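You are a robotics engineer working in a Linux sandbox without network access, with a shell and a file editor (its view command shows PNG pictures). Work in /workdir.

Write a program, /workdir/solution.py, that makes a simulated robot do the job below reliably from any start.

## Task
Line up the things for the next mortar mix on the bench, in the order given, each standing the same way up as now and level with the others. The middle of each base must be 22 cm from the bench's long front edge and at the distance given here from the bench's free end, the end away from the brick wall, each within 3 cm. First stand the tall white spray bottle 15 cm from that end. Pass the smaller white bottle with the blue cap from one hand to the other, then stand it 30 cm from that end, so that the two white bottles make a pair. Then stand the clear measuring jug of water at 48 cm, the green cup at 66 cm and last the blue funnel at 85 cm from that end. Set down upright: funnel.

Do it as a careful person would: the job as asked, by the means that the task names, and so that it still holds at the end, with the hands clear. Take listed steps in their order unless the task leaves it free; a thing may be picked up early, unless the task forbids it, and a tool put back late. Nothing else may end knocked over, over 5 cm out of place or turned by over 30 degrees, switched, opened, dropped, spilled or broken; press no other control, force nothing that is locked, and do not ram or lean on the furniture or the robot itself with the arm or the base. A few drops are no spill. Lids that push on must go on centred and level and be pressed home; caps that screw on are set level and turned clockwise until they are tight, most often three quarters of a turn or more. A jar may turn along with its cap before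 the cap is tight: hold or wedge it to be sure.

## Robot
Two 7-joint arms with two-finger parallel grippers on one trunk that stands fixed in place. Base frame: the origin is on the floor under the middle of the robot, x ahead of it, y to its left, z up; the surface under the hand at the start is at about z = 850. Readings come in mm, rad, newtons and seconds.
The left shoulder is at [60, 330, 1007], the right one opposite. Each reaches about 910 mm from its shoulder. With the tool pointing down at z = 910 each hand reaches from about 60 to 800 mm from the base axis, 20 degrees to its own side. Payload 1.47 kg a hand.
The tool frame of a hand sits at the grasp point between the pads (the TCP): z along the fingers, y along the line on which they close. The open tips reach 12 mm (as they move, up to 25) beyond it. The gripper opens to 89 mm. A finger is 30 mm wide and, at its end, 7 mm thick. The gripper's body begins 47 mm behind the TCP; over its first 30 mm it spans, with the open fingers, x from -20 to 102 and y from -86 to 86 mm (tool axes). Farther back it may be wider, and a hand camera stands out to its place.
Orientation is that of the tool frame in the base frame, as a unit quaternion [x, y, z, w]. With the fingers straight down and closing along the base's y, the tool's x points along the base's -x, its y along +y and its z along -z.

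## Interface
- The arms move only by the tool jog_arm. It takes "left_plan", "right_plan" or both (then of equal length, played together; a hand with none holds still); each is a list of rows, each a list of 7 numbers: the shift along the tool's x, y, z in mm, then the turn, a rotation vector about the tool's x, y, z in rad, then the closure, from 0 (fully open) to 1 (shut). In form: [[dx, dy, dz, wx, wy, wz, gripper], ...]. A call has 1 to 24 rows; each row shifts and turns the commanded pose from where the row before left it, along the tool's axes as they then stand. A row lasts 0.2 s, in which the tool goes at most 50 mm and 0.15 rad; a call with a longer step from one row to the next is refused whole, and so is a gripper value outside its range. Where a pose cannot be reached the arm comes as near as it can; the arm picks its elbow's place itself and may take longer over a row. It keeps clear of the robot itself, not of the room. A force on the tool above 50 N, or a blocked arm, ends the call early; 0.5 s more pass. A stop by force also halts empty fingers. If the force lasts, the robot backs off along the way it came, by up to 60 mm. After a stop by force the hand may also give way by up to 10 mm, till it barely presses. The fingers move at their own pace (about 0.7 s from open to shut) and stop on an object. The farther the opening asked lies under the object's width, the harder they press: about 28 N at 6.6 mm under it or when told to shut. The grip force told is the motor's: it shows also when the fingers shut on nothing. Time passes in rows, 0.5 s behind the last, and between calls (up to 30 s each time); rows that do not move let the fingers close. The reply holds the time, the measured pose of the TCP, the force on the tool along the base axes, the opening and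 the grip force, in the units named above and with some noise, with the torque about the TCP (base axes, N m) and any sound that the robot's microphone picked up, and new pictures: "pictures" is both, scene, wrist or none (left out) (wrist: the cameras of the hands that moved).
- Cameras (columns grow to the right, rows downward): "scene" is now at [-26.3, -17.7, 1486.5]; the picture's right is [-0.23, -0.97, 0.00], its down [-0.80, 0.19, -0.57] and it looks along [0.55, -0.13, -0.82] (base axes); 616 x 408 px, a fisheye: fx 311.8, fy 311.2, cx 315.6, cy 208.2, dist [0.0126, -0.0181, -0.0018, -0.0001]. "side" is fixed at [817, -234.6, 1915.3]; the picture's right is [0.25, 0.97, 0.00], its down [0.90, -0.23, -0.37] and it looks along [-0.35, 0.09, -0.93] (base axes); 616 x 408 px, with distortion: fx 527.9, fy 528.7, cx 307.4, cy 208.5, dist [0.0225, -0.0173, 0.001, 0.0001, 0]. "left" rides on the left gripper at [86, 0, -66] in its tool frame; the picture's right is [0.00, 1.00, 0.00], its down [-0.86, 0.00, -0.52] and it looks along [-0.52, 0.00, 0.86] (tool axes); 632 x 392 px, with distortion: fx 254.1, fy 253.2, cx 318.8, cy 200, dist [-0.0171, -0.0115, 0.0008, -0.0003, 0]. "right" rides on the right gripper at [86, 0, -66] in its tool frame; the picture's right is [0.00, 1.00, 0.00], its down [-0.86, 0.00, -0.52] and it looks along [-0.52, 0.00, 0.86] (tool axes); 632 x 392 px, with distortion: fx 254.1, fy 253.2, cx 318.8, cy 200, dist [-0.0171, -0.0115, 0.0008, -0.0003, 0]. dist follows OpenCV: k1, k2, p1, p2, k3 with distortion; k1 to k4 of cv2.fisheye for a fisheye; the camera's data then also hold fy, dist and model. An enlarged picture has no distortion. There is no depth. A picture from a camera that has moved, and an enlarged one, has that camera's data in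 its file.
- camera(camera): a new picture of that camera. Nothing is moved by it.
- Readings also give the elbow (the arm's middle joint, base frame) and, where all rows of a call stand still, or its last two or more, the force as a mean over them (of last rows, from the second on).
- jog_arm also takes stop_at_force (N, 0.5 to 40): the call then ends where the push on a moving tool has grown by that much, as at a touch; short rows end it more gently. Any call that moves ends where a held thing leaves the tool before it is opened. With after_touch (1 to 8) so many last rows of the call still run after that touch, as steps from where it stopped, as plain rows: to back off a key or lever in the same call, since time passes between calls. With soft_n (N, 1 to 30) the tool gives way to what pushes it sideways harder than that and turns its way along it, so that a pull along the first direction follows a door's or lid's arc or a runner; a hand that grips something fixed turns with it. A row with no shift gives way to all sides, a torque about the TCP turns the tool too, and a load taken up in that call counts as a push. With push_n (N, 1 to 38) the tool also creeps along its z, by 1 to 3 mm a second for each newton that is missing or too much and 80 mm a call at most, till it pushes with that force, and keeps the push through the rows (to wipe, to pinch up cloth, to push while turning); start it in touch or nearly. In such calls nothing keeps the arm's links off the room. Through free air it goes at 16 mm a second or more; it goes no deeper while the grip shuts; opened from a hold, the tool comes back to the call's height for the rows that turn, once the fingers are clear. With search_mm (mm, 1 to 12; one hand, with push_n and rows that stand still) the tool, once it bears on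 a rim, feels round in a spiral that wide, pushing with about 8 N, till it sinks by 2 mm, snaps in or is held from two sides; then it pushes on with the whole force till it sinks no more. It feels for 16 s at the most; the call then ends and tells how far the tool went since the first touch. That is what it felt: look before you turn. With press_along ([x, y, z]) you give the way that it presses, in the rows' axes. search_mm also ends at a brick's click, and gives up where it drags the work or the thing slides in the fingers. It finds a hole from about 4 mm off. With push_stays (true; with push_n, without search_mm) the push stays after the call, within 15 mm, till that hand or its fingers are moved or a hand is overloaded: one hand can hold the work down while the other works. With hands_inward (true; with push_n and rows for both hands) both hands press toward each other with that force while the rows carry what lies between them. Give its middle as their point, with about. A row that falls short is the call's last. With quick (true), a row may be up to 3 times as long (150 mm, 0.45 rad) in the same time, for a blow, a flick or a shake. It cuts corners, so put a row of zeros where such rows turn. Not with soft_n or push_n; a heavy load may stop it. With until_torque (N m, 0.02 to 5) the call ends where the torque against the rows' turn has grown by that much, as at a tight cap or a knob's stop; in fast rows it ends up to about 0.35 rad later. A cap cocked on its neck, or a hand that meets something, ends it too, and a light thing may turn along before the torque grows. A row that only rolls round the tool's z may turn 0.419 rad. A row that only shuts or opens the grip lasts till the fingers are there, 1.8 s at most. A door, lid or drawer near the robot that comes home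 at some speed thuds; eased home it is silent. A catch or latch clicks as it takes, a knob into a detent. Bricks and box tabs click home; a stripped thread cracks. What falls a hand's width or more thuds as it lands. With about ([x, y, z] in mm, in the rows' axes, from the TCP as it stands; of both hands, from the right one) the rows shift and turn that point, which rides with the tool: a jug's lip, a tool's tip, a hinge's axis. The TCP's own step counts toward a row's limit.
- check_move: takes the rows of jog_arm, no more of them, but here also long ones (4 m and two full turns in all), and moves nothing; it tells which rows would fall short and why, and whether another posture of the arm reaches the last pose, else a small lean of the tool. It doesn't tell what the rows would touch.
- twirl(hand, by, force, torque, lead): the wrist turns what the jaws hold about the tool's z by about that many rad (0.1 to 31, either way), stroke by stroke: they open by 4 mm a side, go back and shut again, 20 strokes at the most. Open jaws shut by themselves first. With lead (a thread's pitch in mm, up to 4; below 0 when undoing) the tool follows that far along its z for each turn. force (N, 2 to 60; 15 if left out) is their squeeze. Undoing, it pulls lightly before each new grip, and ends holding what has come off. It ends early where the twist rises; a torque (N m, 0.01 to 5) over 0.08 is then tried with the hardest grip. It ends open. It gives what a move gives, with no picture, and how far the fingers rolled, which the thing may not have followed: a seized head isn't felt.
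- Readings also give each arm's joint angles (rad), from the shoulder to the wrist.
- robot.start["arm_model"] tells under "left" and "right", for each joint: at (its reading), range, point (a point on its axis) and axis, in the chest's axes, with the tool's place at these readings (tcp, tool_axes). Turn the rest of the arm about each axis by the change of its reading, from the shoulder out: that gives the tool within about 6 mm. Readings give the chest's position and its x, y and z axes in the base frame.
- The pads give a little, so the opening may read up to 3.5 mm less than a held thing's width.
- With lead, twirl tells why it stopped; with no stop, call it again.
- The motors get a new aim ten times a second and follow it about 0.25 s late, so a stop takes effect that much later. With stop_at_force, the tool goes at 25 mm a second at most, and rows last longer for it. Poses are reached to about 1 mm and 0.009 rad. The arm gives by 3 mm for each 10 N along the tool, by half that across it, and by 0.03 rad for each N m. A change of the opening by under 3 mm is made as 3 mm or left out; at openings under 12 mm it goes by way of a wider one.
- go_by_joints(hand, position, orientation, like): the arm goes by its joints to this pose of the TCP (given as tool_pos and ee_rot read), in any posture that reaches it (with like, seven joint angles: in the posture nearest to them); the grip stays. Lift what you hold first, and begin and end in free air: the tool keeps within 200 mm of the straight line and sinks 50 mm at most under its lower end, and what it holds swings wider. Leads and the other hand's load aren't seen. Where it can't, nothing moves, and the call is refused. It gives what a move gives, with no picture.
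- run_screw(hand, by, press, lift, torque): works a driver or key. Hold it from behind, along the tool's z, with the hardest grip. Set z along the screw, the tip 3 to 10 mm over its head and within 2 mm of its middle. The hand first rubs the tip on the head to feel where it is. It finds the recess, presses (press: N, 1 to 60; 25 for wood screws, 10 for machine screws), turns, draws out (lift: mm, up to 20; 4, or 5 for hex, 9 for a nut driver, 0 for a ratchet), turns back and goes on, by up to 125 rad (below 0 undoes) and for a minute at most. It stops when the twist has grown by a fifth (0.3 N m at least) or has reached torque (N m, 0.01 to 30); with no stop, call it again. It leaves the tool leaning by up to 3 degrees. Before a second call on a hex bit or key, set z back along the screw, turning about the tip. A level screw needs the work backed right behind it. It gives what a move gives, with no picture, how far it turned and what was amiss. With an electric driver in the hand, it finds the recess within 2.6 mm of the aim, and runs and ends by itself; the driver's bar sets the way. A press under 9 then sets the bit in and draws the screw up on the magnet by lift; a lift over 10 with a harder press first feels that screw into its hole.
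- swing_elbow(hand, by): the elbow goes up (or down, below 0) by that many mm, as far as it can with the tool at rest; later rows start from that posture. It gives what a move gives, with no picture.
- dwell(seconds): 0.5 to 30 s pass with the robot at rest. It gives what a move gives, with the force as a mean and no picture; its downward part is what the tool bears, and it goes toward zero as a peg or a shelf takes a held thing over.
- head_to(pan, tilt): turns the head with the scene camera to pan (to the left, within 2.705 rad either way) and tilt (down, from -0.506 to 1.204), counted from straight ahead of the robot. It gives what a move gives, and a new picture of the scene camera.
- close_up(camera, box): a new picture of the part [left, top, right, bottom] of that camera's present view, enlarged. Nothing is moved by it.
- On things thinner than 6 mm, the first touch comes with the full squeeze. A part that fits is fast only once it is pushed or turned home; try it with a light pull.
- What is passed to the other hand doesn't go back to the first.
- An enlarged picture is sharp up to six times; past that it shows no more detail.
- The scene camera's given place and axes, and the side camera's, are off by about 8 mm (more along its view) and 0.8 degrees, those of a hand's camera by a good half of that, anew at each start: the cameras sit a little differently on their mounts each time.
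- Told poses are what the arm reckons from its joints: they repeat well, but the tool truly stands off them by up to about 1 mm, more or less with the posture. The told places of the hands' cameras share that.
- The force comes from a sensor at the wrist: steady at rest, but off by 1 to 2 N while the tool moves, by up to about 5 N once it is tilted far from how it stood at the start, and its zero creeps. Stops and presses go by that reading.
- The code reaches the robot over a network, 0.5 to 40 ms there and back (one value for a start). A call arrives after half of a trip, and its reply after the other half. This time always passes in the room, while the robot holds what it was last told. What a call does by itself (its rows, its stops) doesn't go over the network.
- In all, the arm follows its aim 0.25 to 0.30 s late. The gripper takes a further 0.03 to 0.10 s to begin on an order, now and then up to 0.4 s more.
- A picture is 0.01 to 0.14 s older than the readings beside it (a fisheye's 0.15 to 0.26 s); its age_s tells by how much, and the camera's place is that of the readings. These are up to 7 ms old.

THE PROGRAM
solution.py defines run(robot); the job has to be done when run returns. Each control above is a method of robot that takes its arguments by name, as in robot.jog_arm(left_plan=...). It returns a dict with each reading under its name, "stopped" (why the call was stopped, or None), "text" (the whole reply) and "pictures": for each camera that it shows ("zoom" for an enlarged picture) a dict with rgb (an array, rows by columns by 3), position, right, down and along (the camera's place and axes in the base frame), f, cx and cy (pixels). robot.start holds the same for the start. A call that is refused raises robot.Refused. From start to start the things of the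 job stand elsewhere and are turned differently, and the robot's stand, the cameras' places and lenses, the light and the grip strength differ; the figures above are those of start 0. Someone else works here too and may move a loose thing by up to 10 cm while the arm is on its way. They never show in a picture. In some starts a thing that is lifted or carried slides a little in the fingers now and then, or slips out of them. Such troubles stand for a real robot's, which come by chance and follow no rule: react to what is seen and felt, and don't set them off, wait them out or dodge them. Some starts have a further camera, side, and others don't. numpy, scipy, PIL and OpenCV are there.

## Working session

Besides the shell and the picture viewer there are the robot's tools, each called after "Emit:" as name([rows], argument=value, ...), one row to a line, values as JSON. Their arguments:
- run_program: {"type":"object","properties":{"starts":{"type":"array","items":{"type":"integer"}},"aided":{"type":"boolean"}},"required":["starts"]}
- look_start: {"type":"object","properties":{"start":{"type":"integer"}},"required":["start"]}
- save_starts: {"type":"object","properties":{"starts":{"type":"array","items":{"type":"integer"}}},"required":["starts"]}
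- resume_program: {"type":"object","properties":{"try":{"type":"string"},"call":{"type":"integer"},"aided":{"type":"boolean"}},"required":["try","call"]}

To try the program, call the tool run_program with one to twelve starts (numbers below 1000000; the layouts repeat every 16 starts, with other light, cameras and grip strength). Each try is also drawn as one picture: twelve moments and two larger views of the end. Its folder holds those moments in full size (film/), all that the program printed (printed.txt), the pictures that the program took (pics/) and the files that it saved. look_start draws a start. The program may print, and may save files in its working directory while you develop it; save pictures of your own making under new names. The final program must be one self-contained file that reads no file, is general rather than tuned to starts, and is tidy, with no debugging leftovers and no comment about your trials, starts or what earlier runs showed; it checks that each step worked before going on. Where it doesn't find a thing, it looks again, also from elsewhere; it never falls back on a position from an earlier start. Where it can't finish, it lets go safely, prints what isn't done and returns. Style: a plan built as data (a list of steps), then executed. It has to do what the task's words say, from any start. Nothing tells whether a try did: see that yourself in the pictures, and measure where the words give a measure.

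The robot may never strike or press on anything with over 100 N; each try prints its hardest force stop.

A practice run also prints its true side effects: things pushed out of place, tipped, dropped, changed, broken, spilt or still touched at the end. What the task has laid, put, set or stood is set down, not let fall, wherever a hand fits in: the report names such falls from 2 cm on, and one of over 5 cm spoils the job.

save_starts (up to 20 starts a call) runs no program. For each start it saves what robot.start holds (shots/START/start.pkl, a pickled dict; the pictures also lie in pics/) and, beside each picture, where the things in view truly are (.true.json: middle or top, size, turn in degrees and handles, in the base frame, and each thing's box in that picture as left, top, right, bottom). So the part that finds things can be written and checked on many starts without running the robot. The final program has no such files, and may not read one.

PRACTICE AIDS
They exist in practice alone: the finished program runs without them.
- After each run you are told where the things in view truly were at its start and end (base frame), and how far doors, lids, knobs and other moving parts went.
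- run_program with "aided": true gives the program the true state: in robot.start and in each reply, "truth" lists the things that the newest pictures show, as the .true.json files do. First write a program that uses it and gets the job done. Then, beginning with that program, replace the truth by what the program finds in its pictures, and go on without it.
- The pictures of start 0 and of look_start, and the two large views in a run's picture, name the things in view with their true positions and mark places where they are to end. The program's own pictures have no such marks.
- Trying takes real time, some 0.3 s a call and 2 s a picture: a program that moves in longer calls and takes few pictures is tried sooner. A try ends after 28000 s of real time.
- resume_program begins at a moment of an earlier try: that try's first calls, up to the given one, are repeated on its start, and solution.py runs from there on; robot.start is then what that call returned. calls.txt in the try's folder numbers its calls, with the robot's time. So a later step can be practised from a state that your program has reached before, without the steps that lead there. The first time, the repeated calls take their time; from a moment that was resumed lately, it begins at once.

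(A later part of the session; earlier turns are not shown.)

View /workdir/dev/m_scene0.png

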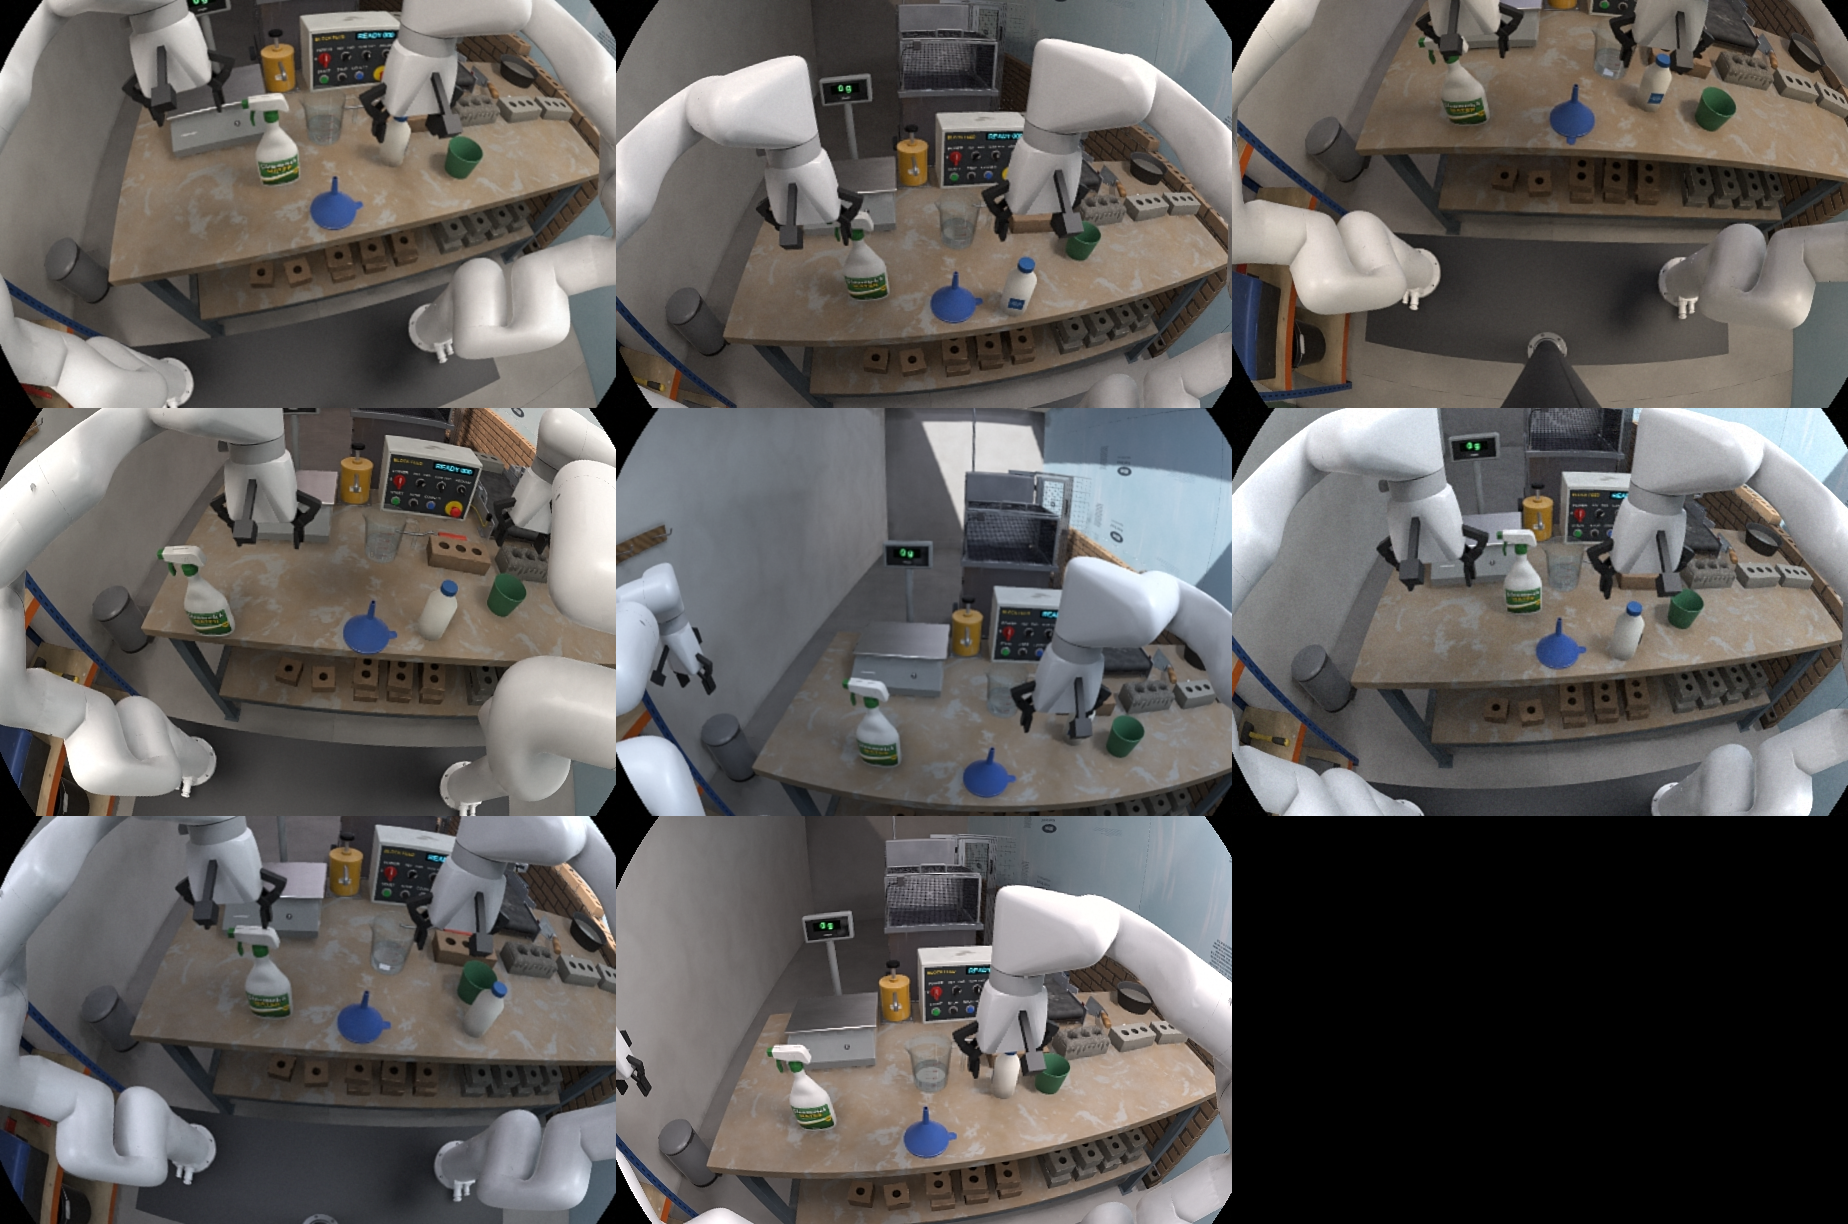

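View /workdir/dev/m_scene1.png

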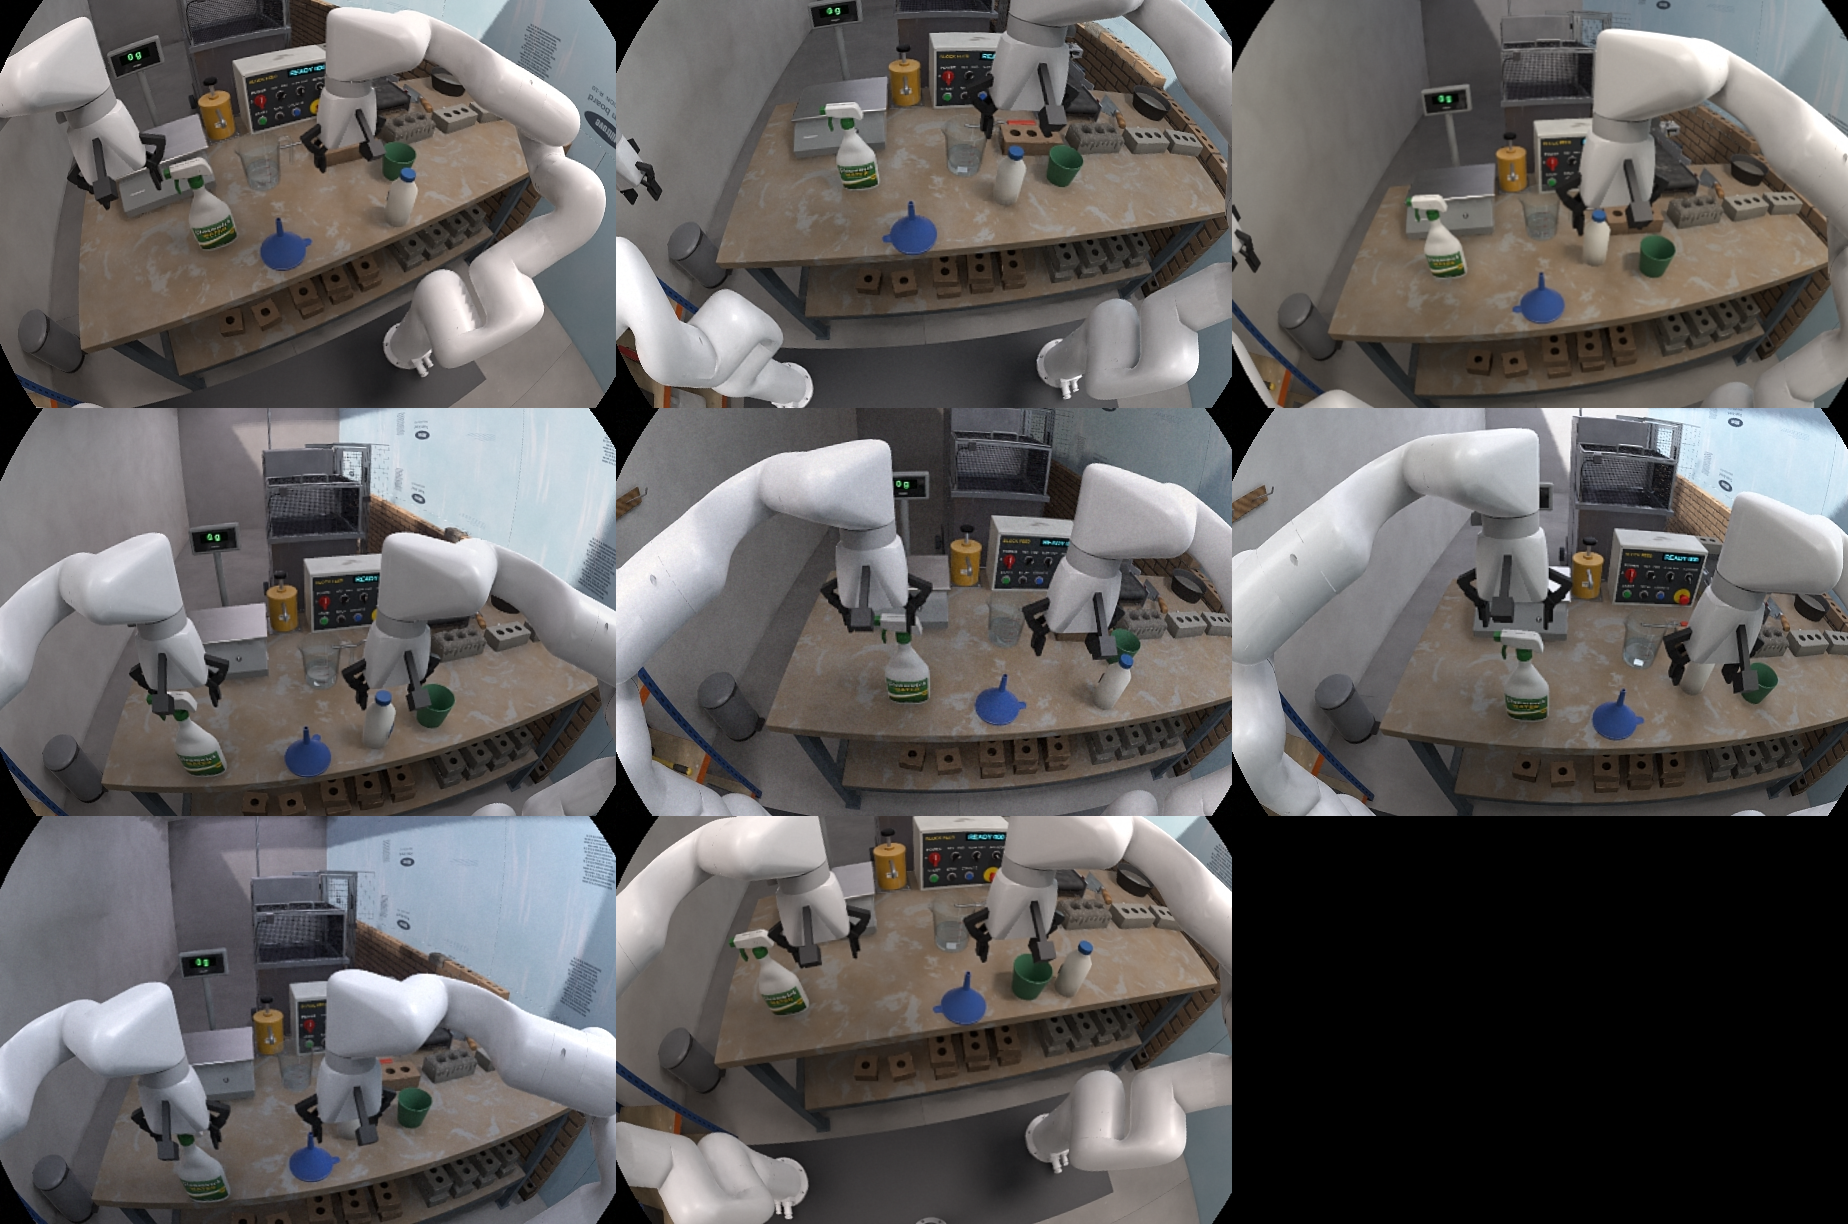

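Emit:
look_start(start=14)

```text
time: 0.0
left_tool_pos: [371.8, 122.1, 1123.6]
left_ee_rot: [0.001, 1.0, 0.0, 0.001]
left_wrist_force: [0.0, 0.0, 0.0]
left_torque: [0.0, 0.0, 0.0]
left_finger_gap: 88.9
left_gripper_force: 0.1
left_joint angles: [1.07, -0.365, -0.375, 1.925, -0.133, 1.557, -2.424]
left_elbow: [48.8, 391.0, 1298.2]
right_tool_pos: [360.5, -152.9, 1119.5]
right_ee_rot: [0.0, 1.0, 0.0, 0.0]
right_wrist_force: [0.0, 0.0, 0.0]
right_torque: [0.0, 0.0, 0.0]
right_finger_gap: 88.9
right_gripper_force: 0.1
right_joint angles: [1.075, -0.466, -0.398, 2.007, -0.175, 1.569, -2.426]
right_elbow: [35.9, -416.9, 1290.0]
chest position: [-0.1, -0.0, 1006.9]
chest axes: [[1.0, -0.0002, 0.0], [0.0002, 1.0, 0.0], [0.0, 0.0, 1.0]]
head pan, tilt: [-0.223, 0.489]
pictures: runs/002_start14/pics/000_scene.png, runs/002_start14/pics/000_right.png, runs/002_start14/pics/000_left.png, runs/002_start14/pics/000_side.png
```

```bash
cd /workdir; python3 -c "
from PIL import Image
for cam in ['left','right']:
    im=Image.new('RGB',(632*3,392*3))
    for k,i in enumerate([1,3,4,5,8,10,13,14,15]):
        im.paste(Image.open(f'shots/{i}/pics/000_{cam}.png'),(632*(k%3),392*(k//3)))
    im.save(f'dev/m_{cam}.png')
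"; free -g
```

```text
               total        used        free      shared  buff/cache   available
Mem:               3           0           3           0           0           3
Swap:              0           0           0
```

View /workdir/dev/m_right.png

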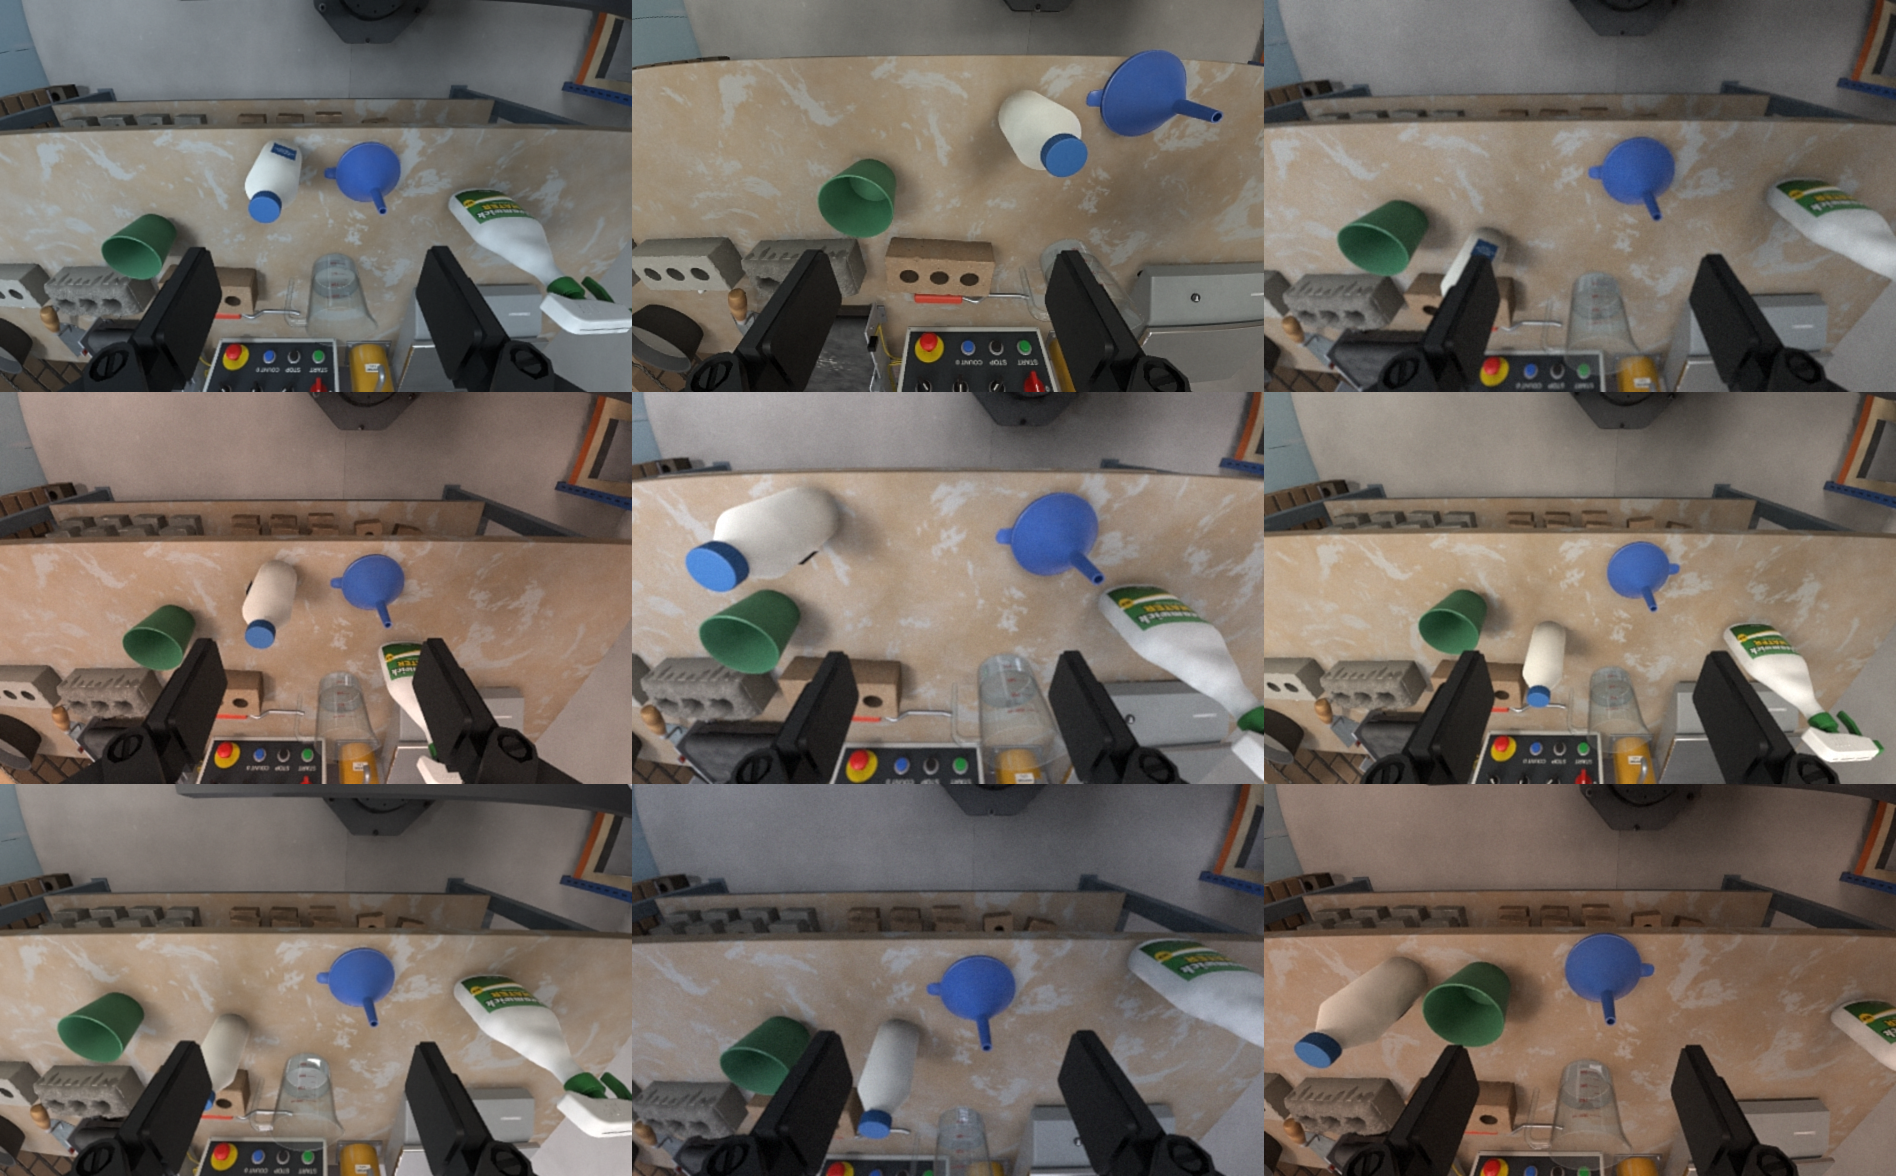

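View /workdir/runs/002_start14/pics/000_side.png

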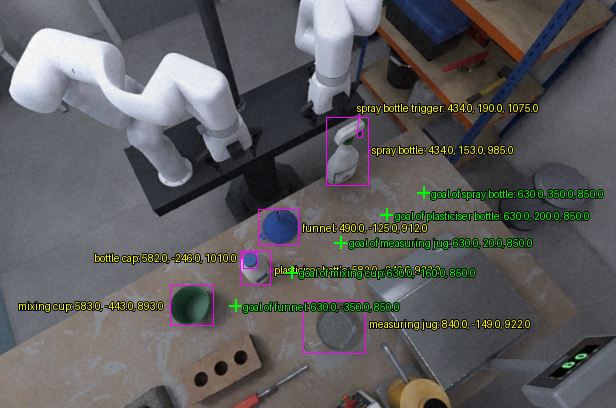

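```bash
cd /workdir; cat > dev/base.py <<'E'
import numpy as np, pickle, os, sys, time
from scipy.spatial.transform import Rotation as Rot
from PIL import Image
def unit(v): v=np.asarray(v,float); return v/np.linalg.norm(v)
def tool(heading=0,tilt=0,roll=0):
    """z tilted by tilt toward heading; roll 0: camera on the far/top side; degrees"""
    R0=np.array([[1,0,0],[0,-1,0],[0,0,-1.]])
    return (Rot.from_euler('z',heading,degrees=True)*Rot.from_euler('y',-tilt,degrees=True)).as_matrix()@R0@Rot.from_euler('z',roll,degrees=True).as_matrix()
class B:
    def __init__(s,robot):
        s.r=robot; s.last=robot.start; s.grip={'left':0.,'right':0.}; s.n=0; s.truth={}
        s.note(robot.start)
    def note(s,rep):
        if 'left_tool_pos' in rep: s.last=rep
        tr=rep.get('truth')
        if tr:
            for t in (tr['things'] if isinstance(tr,dict) else tr): s.truth[t['name']]=t
        return rep
    def pose(s,h):
        return np.array(s.last[h+'_tool_pos'],float),Rot.from_quat(s.last[h+'_ee_rot']).as_matrix()
    def rows(s,h,ways,step=40,turn=0.14,grip=None):
        p,R=s.pose(h); rows=[]
        g=s.grip[h] if grip is None else grip
        for q,Q in ways:
            q=p if q is None else np.array(q,float); Q=R if Q is None else Q
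            w=Rot.from_matrix(R.T@Q).as_rotvec()
            n=max(1,int(np.ceil(max(np.linalg.norm(q-p)/step,np.linalg.norm(w)/turn))))
            d=(q-p)/n
            for i in range(n):
                rows.append([*map(float,R.T@d),*map(float,w/n),float(g)])
                R=R@Rot.from_rotvec(w/n).as_matrix()
            p=q
        return rows
    def go(s,h,*ways,step=40,turn=0.14,grip=None,**kw):
        rows=s.rows(h,ways,step,turn,grip)
        if grip is not None: s.grip[h]=grip
        for i in range(0,len(rows),24):
            rep=s.note(s.r.jog_arm(**{h+'_plan':rows[i:i+24]},**kw))
            if rep['stopped']: print('stopped',rep['stopped']); break
        return rep
    def hand(s,h,c,n=1):
        s.grip[h]=c
        return s.note(s.r.jog_arm(**{h+'_plan':[[0,0,0,0,0,0,c]]*n}))
    def joints(s,h,p,R,like=None):
        kw={} if like is None else {'like':list(map(float,like))}
        return s.note(s.r.go_by_joints(hand=h,position=list(map(float,p)),orientation=list(map(float,Rot.from_matrix(R).as_quat())),**kw))
    def show(s,h,tag=''):
        l=s.last
        print(tag,'t',l['time'],h,l[h+'_tool_pos'],'F',l[h+'_wrist_force'],'T',l[h+'_torque'],'gap',l[h+'_finger_gap'],l[h+'_gripper_force'],'q',l[h+'_joint angles'])
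    def save(s,tag,pic):
        pickle.dump(dict(pic=pic,truth=dict(s.truth),last={k:v for k,v in s.last.items() if k not in('pictures','arm_model')}),open(f'{tag}.pkl','wb'))
    def cam(s,c,tag=None):
        rep=s.note(s.r.camera(camera=c)); pic=rep['pictures'][c]
        if tag: s.save(tag,pic)
        return pic
    def zoom(s,c,box,tag=None):
        rep=s.note(s.r.close_up(camera=c,box=[int(b) for b in box])); pic=rep['pictures']['zoom']
        if tag: s.save(tag,pic)
        return pic
def project(pic,P):
    P=np.asarray(P,float); d=P-pic['position']
    x,y,z=d@pic['right'],d@pic['down'],d@pic['along']
    k=pic.get('dist'); 
    if pic.get('model')=='fisheye':
        r=np.hypot(x,y)+1e-9; t=np.arctan2(r,z); t2=t*t
        s=t*(1+t2*(k[0]+t2*(k[1]+t2*(k[2]+t2*k[3]))))/r
        u,v=x*s,y*s
    else:
        u,v=x/z,y/z
        if k is not None:
            r2=u*u+v*v; s=1+r2*(k[0]+r2*(k[1]+r2*k[4]))
            u,v=u*s+2*k[2]*u*v+k[3]*(r2+2*u*u), v*s+k[2]*(r2+2*v*v)+2*k[3]*u*v
    return np.stack([pic['cx']+pic['f']*u,pic['cy']+pic.get('fy',pic['f'])*v],-1)
E
cat > dev/e1.py <<'E'
def run(robot):
    b=B(robot)
    print(type(robot.start.get('truth')), os.getcwd())
    for h,y in(('left',520),('right',-520)):
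        p,R=b.pose(h)
        b.go(h,([p[0],p[1],1250],None),([300,y,1250],None)); b.show(h)
    rep=b.note(robot.head_to(pan=0,tilt=0.85)); pic=rep['pictures']['scene']; b.save('scene',pic)
    print(rep['text'])
    for n in ['spray bottle','plasticiser bottle','measuring jug','mixing cup','funnel']:
        c=project(pic,b.truth[n]['centre']); r=70 if n[0]=='s' else 45
        z=b.zoom('scene',[c[0]-r,c[1]-r,c[0]+r,c[1]+r],'z_'+n.split()[0])
        print({k:(v if k!='rgb' else v.shape) for k,v in z.items()})
    for c in (0.25,0.5,0.75,0.9,1.0,0):
        b.hand('right',c); b.show('right',c)
    T={n:np.array(t['centre']) for n,t in b.truth.items() if 'centre' in t}
    for n,h,d,z in [('mixing cup','right',200,960),('plasticiser bottle','right',200,990),('funnel','right',170,970),('spray bottle','left',190,1060)]:
        c=T[n]; R=tool(0,50,180)
        print(robot.check_move(**{h+'_plan':b.rows(h,[([c[0]-d,c[1],1100],R)],1000,3)})['text'])
        b.go(h,([c[0]-d,c[1],1200],R),([c[0]-d,c[1],z],R)); b.show(h)
        b.cam(h,'h_'+n.split()[0])
        b.go(h,([c[0]-d,c[1],1200],R))
E
cat dev/base.py dev/e1.py > solution.py
```

```text
(no output)
```

Emit:
run_program(starts=[5], aided=true)

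```text
start 5: the program ran to its end; ended at 34 s after 30 calls; force stops 0; side effects: none; picture: runs/003_start5/film.png
truly, at the start (base frame, mm): spray bottle middle [657.0, 5.0, 985.0], turned -90.0 degrees; front of the bench top [540.0, -400.0, 850.0], turned -90.0 degrees; plasticiser bottle middle [477.0, -254.0, 932.0], turned 4.0 degrees; measuring jug middle [773.0, -144.0, 922.0], turned -90.0 degrees; mixing cup middle [579.0, -472.0, 893.0], turned 33.0 degrees; funnel middle [490.0, -90.0, 912.0], turned -90.0 degrees; bottle cap middle [477.0, -254.0, 1010.0], turned 4.0 degrees; spray bottle trigger middle [657.0, 42.0, 1075.0], turned to -0.0 degrees (shut 0.0, open 20.0)
truly, at the end (base frame, mm): spray bottle middle [657.0, 5.0, 985.0], turned -90.0 degrees; front of the bench top [540.0, -400.0, 850.0], turned -90.0 degrees; plasticiser bottle middle [477.0, -254.0, 932.0], turned 4.0 degrees; measuring jug middle [773.0, -144.0, 922.0], turned -90.0 degrees; mixing cup middle [579.0, -472.0, 893.0], turned 33.0 degrees; funnel middle [490.0, -90.0, 912.0], turned -90.0 degrees; spray bottle trigger middle [657.0, 42.0, 1075.0], turned to -0.0 degrees (shut 0.0, open 20.0); bottle cap middle [477.0, -254.0, 1010.0], turned 4.0 degrees
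truly, parts that move: spray bottle trigger turns from 0 (shut) to 20 (open) degrees: -0 at the start, -0 to -0 on the way, -0 at the end; bench scale tare button slides from 0 (shut) to 2 (open) mm: -0 at the start, -0 to -0 on the way, -0 at the end
, -4.000e-04, -6.606e-01]), 'along': array([ 6.606e-01,  3.000e-04, -7.507e-01]), 'f': 1944.7, 'cx': 2.8, 'cy': 760.9, 'age_s': 0.255, 'rgb': (616, 616, 3)}
{'position': array([ -16.8,    0. , 1496.1]), 'right': array([ 5.e-04, -1.e+00,  0.e+00]), 'down': array([-7.507e-01, -4.000e-04, -6.606e-01]), 'along': array([ 6.606e-01,  3.000e-04, -7.507e-01]), 'f': 1561.5, 'cx': -593.8, 'cy': 411.4, 'age_s': 0.251, 'rgb': (616, 616, 3)}
{'position': array([ -16.8,    0. , 1496.1]), 'right': array([ 5.e-04, -1.e+00,  0.e+00]), 'down': array([-7.507e-01, -4.000e-04, -6.606e-01]), 'along': array([ 6.606e-01,  3.000e-04, -7.507e-01]), 'f': 2067.1, 'cx': 65.4, 'cy': 295.4, 'age_s': 0.238, 'rgb': (616, 616, 3)}
0.25 t 8.7 right [300.1, -520.1, 1249.5] F [-0.2, 0.2, -0.2] T [-0.03, -0.02, 0.0] gap 66.8 0.0 q [1.292, -0.976, -0.607, 1.468, -0.77, 2.395, -2.836]
0.5 t 9.6 right [300.1, -520.1, 1249.5] F [-0.4, 0.2, -0.1] T [-0.03, -0.05, -0.01] gap 44.8 0.1 q [1.292, -0.976, -0.607, 1.468, -0.77, 2.395, -2.836]
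0.75 t 10.5 right [300.1, -520.1, 1249.5] F [-0.2, 0.1, -0.2] T [-0.02, -0.03, 0.0] gap 22.0 0.0 q [1.292, -0.976, -0.607, 1.468, -0.77, 2.395, -2.836]
0.9 t 11.5 right [300.1, -520.1, 1249.5] F [-0.3, 0.1, -0.3] T [-0.03, -0.04, -0.01] gap 7.9 0.0 q [1.292, -0.976, -0.607, 1.468, -0.77, 2.395, -2.836]
1.0 t 12.6 right [300.1, -520.1, 1249.5] F [-0.3, 0.1, -0.2] T [-0.02, -0.04, 0.0] gap 0.0 22.4 q [1.292, -0.976, -0.607, 1.468, -0.77, 2.395, -2.836]
0 t 13.9 right [300.1, -520.1, 1249.5] F [-0.3, 0.1, -0.1] T [-0.02, -0.04, 0.0] gap 88.7 0.1 q [1.292, -0.976, -0.607, 1.468, -0.77, 2.395, -2.836]
every row is in reach
 t 17.1 right [379.5, -471.2, 961.2] F [-2.0, 0.3, 0.6] T [-0.03, -0.11, -0.03] gap 88.7 0.1 q [0.375, -1.829, -1.306, 2.978, -1.539, 1.009, -2.911]
every row is in reach
 t 22.5 right [277.8, -252.9, 990.1] F [-2.1, 0.6, 0.7] T [-0.06, -0.11, -0.08] gap 88.7 0.0 q [1.822, -1.998, -0.162, 3.164, -1.127, 2.014, -1.74]
every row is in reach
 t 27.0 right [319.4, -90.9, 968.7] F [-1.9, 0.6, 0.7] T [-0.06, -0.1, -0.06] gap 88.7 0.1 q [1.918, -0.86, -0.634, 2.803, -1.398, 1.396, -1.161]
left hand would fall short: row 1 (row 1: the arm would meet the other arm; short by 28.0 mm and 0.035 rad; no clear posture reaches the last pose from here; it does with the tool turned by [-0.175, 0.0, -0.192] rad about the base axes)
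 t 33.3 left [467.7, 6.8, 1135.9] F [0.9, -0.9, 0.9] T [0.09, 0.19, 0.1] gap 88.7 0.0 q [1.449, -0.3, -0.483, 2.103, -1.042, 0.988, -1.721]
```

```bash
cd /workdir; ls runs/003_start5 runs/003_start5/*/ | head -70; head -c 1500 runs/003_start5/printed.txt; cat runs/003_start5/calls.txt | head -5 | cut -c1-200
```

```text
runs/003_start5:
calls.txt
film
film.png
h_funnel.pkl
h_mixing.pkl
h_plasticiser.pkl
h_spray.pkl
pics
printed.txt
scene.pkl
solution.py
z_funnel.pkl
z_measuring.pkl
z_mixing.pkl
z_plasticiser.pkl
z_spray.pkl

runs/003_start5/film/:
00_0s.png
01_6s.png
02_6s.png
03_7s.png
04_13s.png
05_13s.png
06_19s.png
07_19s.png
08_24s.png
09_33s.png
10_33s.png
11_34s.png

runs/003_start5/pics/:
000_left.json
000_left.png
000_right.json
000_right.png
000_scene.json
000_scene.png
000_side.json
000_side.png
004_scene.json
004_scene.png
005_zoom.json
005_zoom.png
006_zoom.json
006_zoom.png
007_zoom.json
007_zoom.png
008_zoom.json
008_zoom.png
009_zoom.json
009_zoom.png
019_right.json
019_right.png
024_right.json
024_right.png
029_right.json
029_right.png
034_left.json
034_left.png
<class 'list'> /workdir/runs/003_start5
 t 3.6 left [300.1, 519.1, 1251.0] F [-0.1, -0.2, 0.2] T [0.02, -0.02, 0.0] gap 88.7 0.0 q [1.274, -0.96, -0.613, 1.466, -0.757, 2.384, -2.854]
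 t 6.3 right [299.9, -519.8, 1249.7] F [-0.3, 0.9, 0.2] T [-0.11, -0.05, 0.0] gap 88.7 0.0 q [1.292, -0.977, -0.607, 1.466, -0.766, 2.395, -2.836]
time: 7.4
left_tool_pos: [300.1, 519.2, 1250.7]
left_ee_rot: [0.0, 1.0, 0.0, 0.0]
left_wrist_force: [-0.1, -0.4, 0.1]
left_torque: [0.06, -0.02, 0.0]
left_finger_gap: 88.7
left_gripper_force: 0.1
left_joint angles: [1.274, -0.962, -0.614, 1.466, -0.757, 2.384, -2.855]
left_elbow: [26.0, 545.0, 1210.0]
right_tool_pos: [300.1, -520.1, 1249.5]
right_ee_rot: [0.002, 1.0, 0.0, 0.0]
right_wrist_force: [-0.3, 0.2, -0.2]
right_torque: [-0.03, -0.04, -0.01]
right_finger_gap: 88.7
right_gripper_force: 0.1
right_joint angles: [1.292, -0.976, -0.607, 1.468, -0.77, 2.395, -2.836]
right_elbow: [28.1, -547.9, 1207.1]
chest position: [-0.1, -0.0, 1006.9]
chest axes: [[1.0, 0.0, 0.0], [0.0, 1.0, 0.0], [0.0, 0.0, 1.0]]
head pan, tilt: [0.0, 0.85]
{'position': array([ -16.8,    0. , 1496.1]), 'right': array([ 5.e-04, -1.e+00,  0.e+00]), 'down': array([-7.507e-01, -4.000e-04, -6.606e-01]), 'along': array([ 6.606e-01,  3.000e-04, -7.507e-01]), 'f': 1266.1, 'cx': 319.7, 'cy': 587.5, 'age_s': 0.228, 'rgb': (616, 616, 3)}
{'position': array([ -16.8,    0. , 1496.1]), 'right': array([ 5.e-04, -1.e+00,  0.e+00]), 'down': array([-7.507e-01, -4.000e-04, -6.606e-01]), 'along': ar1 3.6 s jog_arm
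2 6.3 s jog_arm
3 7.4 s head_to
4 7.4 s close_up
5 7.4 s close_up
```

```bash
cd /workdir; cat > dev/mont.py <<'E'
import sys,pickle
from PIL import Image, ImageDraw
import os
def mont(ims,out,cols=3,scale=1,labels=None):
    ims=[Image.fromarray(i) if not isinstance(i,Image.Image) else i for i in ims]
    if scale!=1: ims=[i.resize((int(i.width*scale),int(i.height*scale)),Image.LANCZOS) for i in ims]
    w=max(i.width for i in ims); h=max(i.height for i in ims)
    cols=min(cols,len(ims)); M=Image.new('RGB',(w*cols,h*((len(ims)+cols-1)//cols)))
    for k,i in enumerate(ims):
        M.paste(i,(w*(k%cols),h*(k//cols)))
        if labels: ImageDraw.Draw(M).text((w*(k%cols)+3,h*(k//cols)+3),str(labels[k]),fill=(255,0,255))
    M.save(out)
if __name__=='__main__':
    out,cols,scale=sys.argv[1],int(sys.argv[2]),float(sys.argv[3])
    mont([pickle.load(open(f,'rb'))['pic']['rgb'] if f.endswith('pkl') else Image.open(f).convert('RGB') for f in sys.argv[4:]],out,cols,scale,[os.path.basename(f) for f in sys.argv[4:]])
E
python3 dev/mont.py dev/o.png 3 1 runs/003_start5/z_*.pkl runs/003_start5/scene.pkl;  python3 dev/mont.py dev/o2.png 2 1 runs/003_start5/h_*.pkl
```

```text
(no output)
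```

View /workdir/dev/o.png

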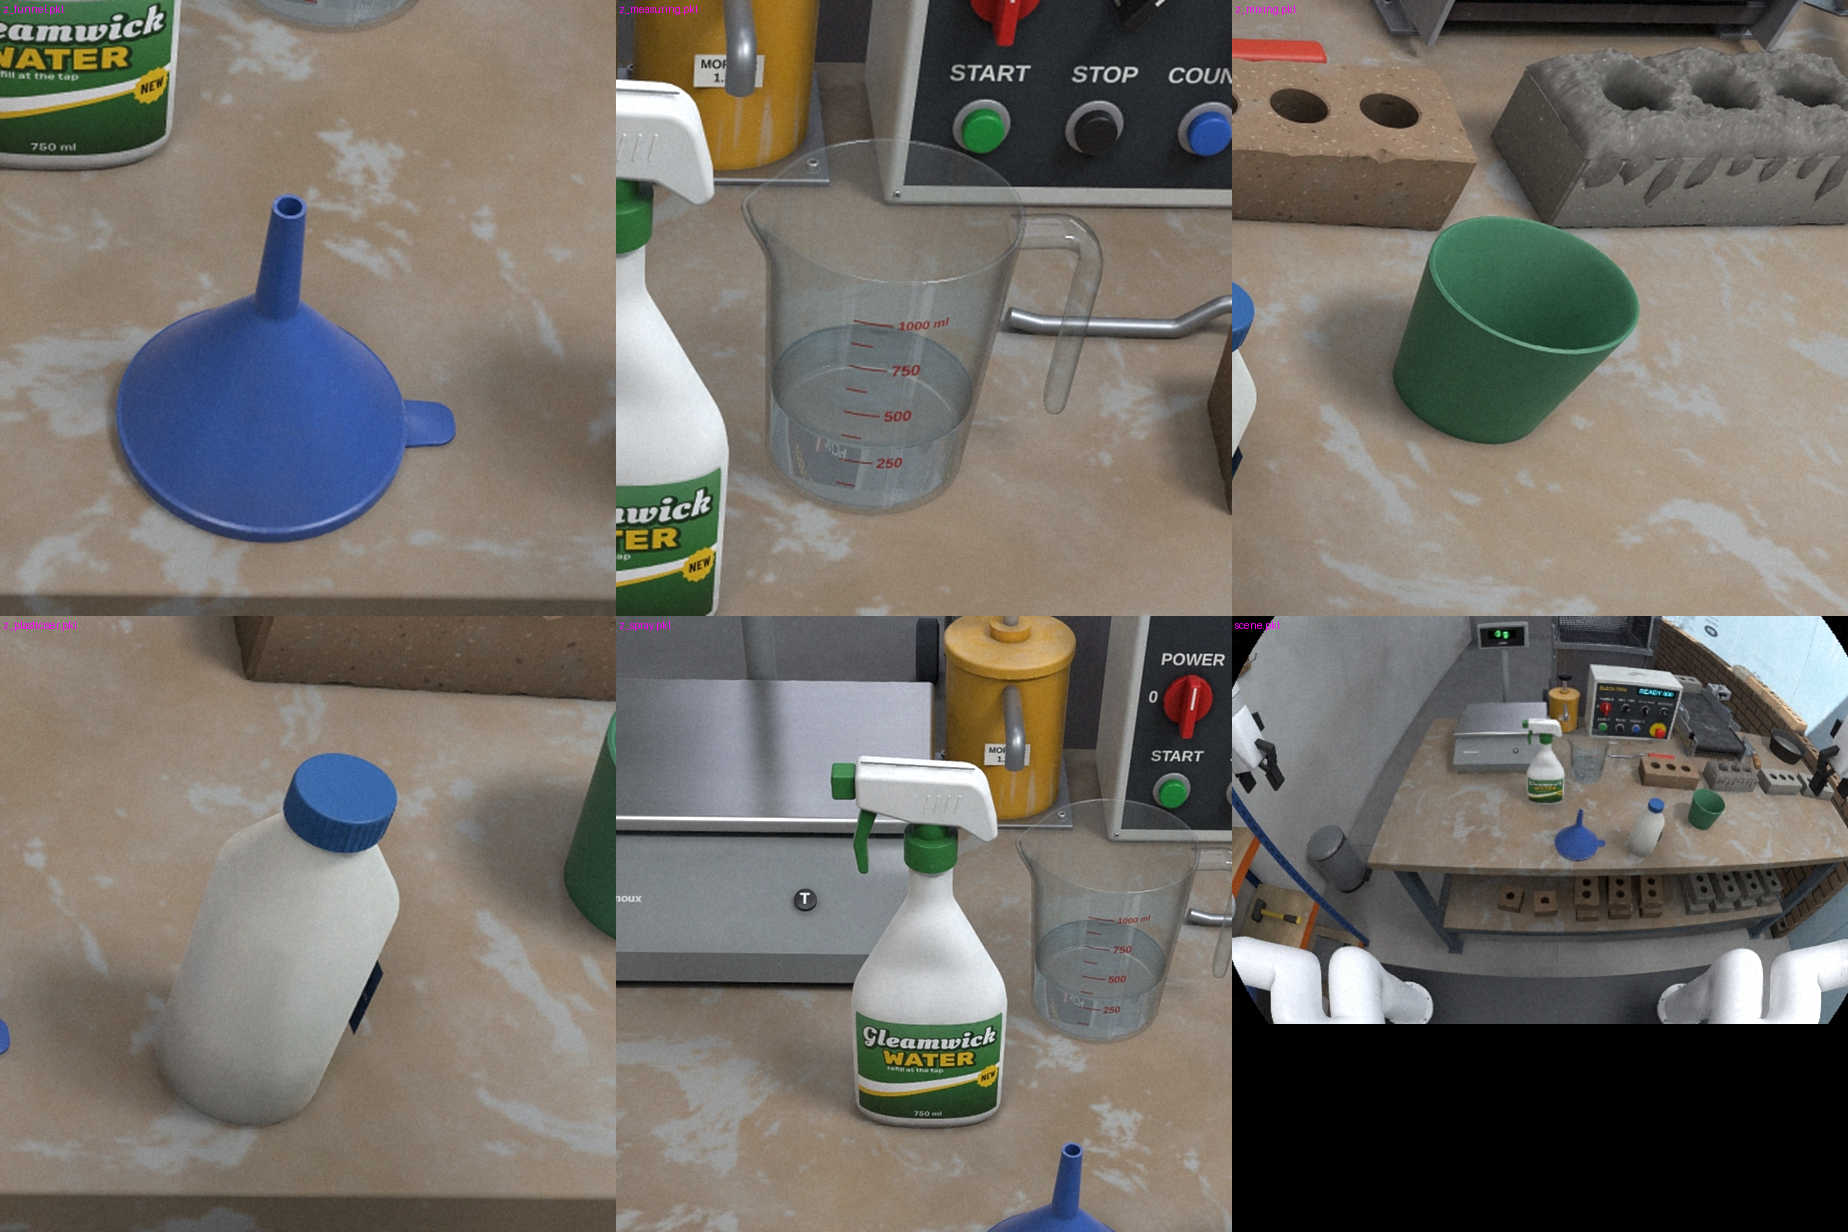

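View /workdir/dev/o2.png

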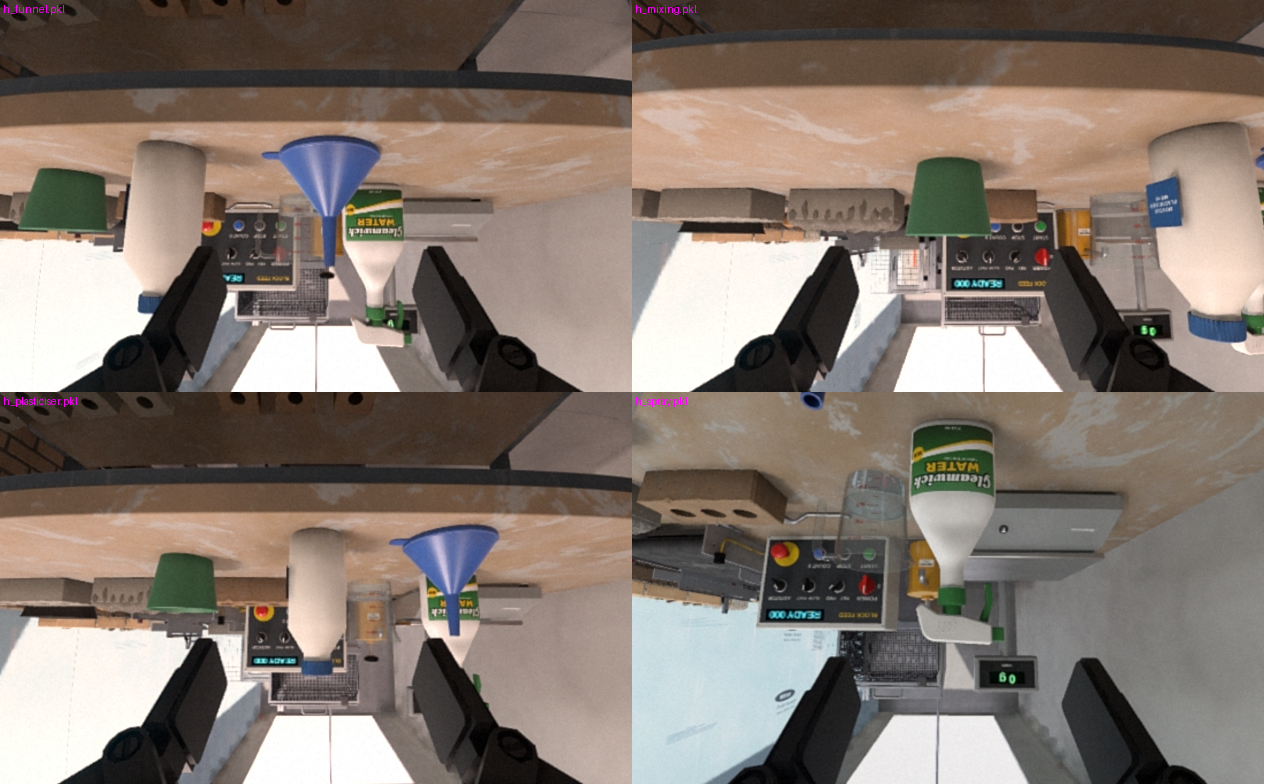

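```bash
cd /workdir; cat > dev/rect.py <<'E'
import sys; sys.path.insert(0,'dev')
from base import *; from mont import mont
import cv2
def rect(f,name,half=70,top=180,s=3,ax=None):
    d=pickle.load(open(f,'rb')); pic=d['pic']; c=np.array(d['truth'][name]['centre'],float); c[2]=850
    v=c-pic['position']; v[2]=0; v=unit(v); r=np.array([v[1],-v[0],0]) if ax is None else np.array(ax)
    U,Z=np.meshgrid(np.arange(-half*s,half*s)/s,top-np.arange((top+20)*s)/s)
    P=c+U[...,None]*r+Z[...,None]*np.array([0,0,1.]); uv=project(pic,P).astype(np.float32)
    im=cv2.remap(pic['rgb'],uv[...,0],uv[...,1],cv2.INTER_CUBIC)
    o=im.copy()
    for u in range(-half,half,10): cv2.line(o,((u+half)*s,0),((u+half)*s,2000),(255,0,0) if u%50==0 else (0,0,0),1)
    for z in range(0,top,10):
        cv2.line(o,(0,(top-z)*s),(2000,(top-z)*s),(255,0,0) if z%50==0 else (0,0,0),1)
    im=cv2.addWeighted(im,.7,o,.3,0)
    for z in range(0,top,20): cv2.putText(im,str(z),(0,(top-z)*s),0,.4,(255,255,0))
    return im
if __name__=='__main__':
    D='runs/003_start5/'
    mont([rect(D+'h_plasticiser.pkl','plasticiser bottle',top=280),rect(D+'h_funnel.pkl','funnel',top=280),rect(D+'h_mixing.pkl','mixing cup',top=280),rect(D+'z_spray.pkl','spray bottle',top=280,ax=[0,-1,0])],'dev/o.png',4)
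    mont([rect(D+'z_measuring.pkl','measuring jug',half=120,top=200,s=4,ax=[0,-1,0])],'dev/o2.png',4)
E
python3 dev/rect.py
```

```text
(no output)
```

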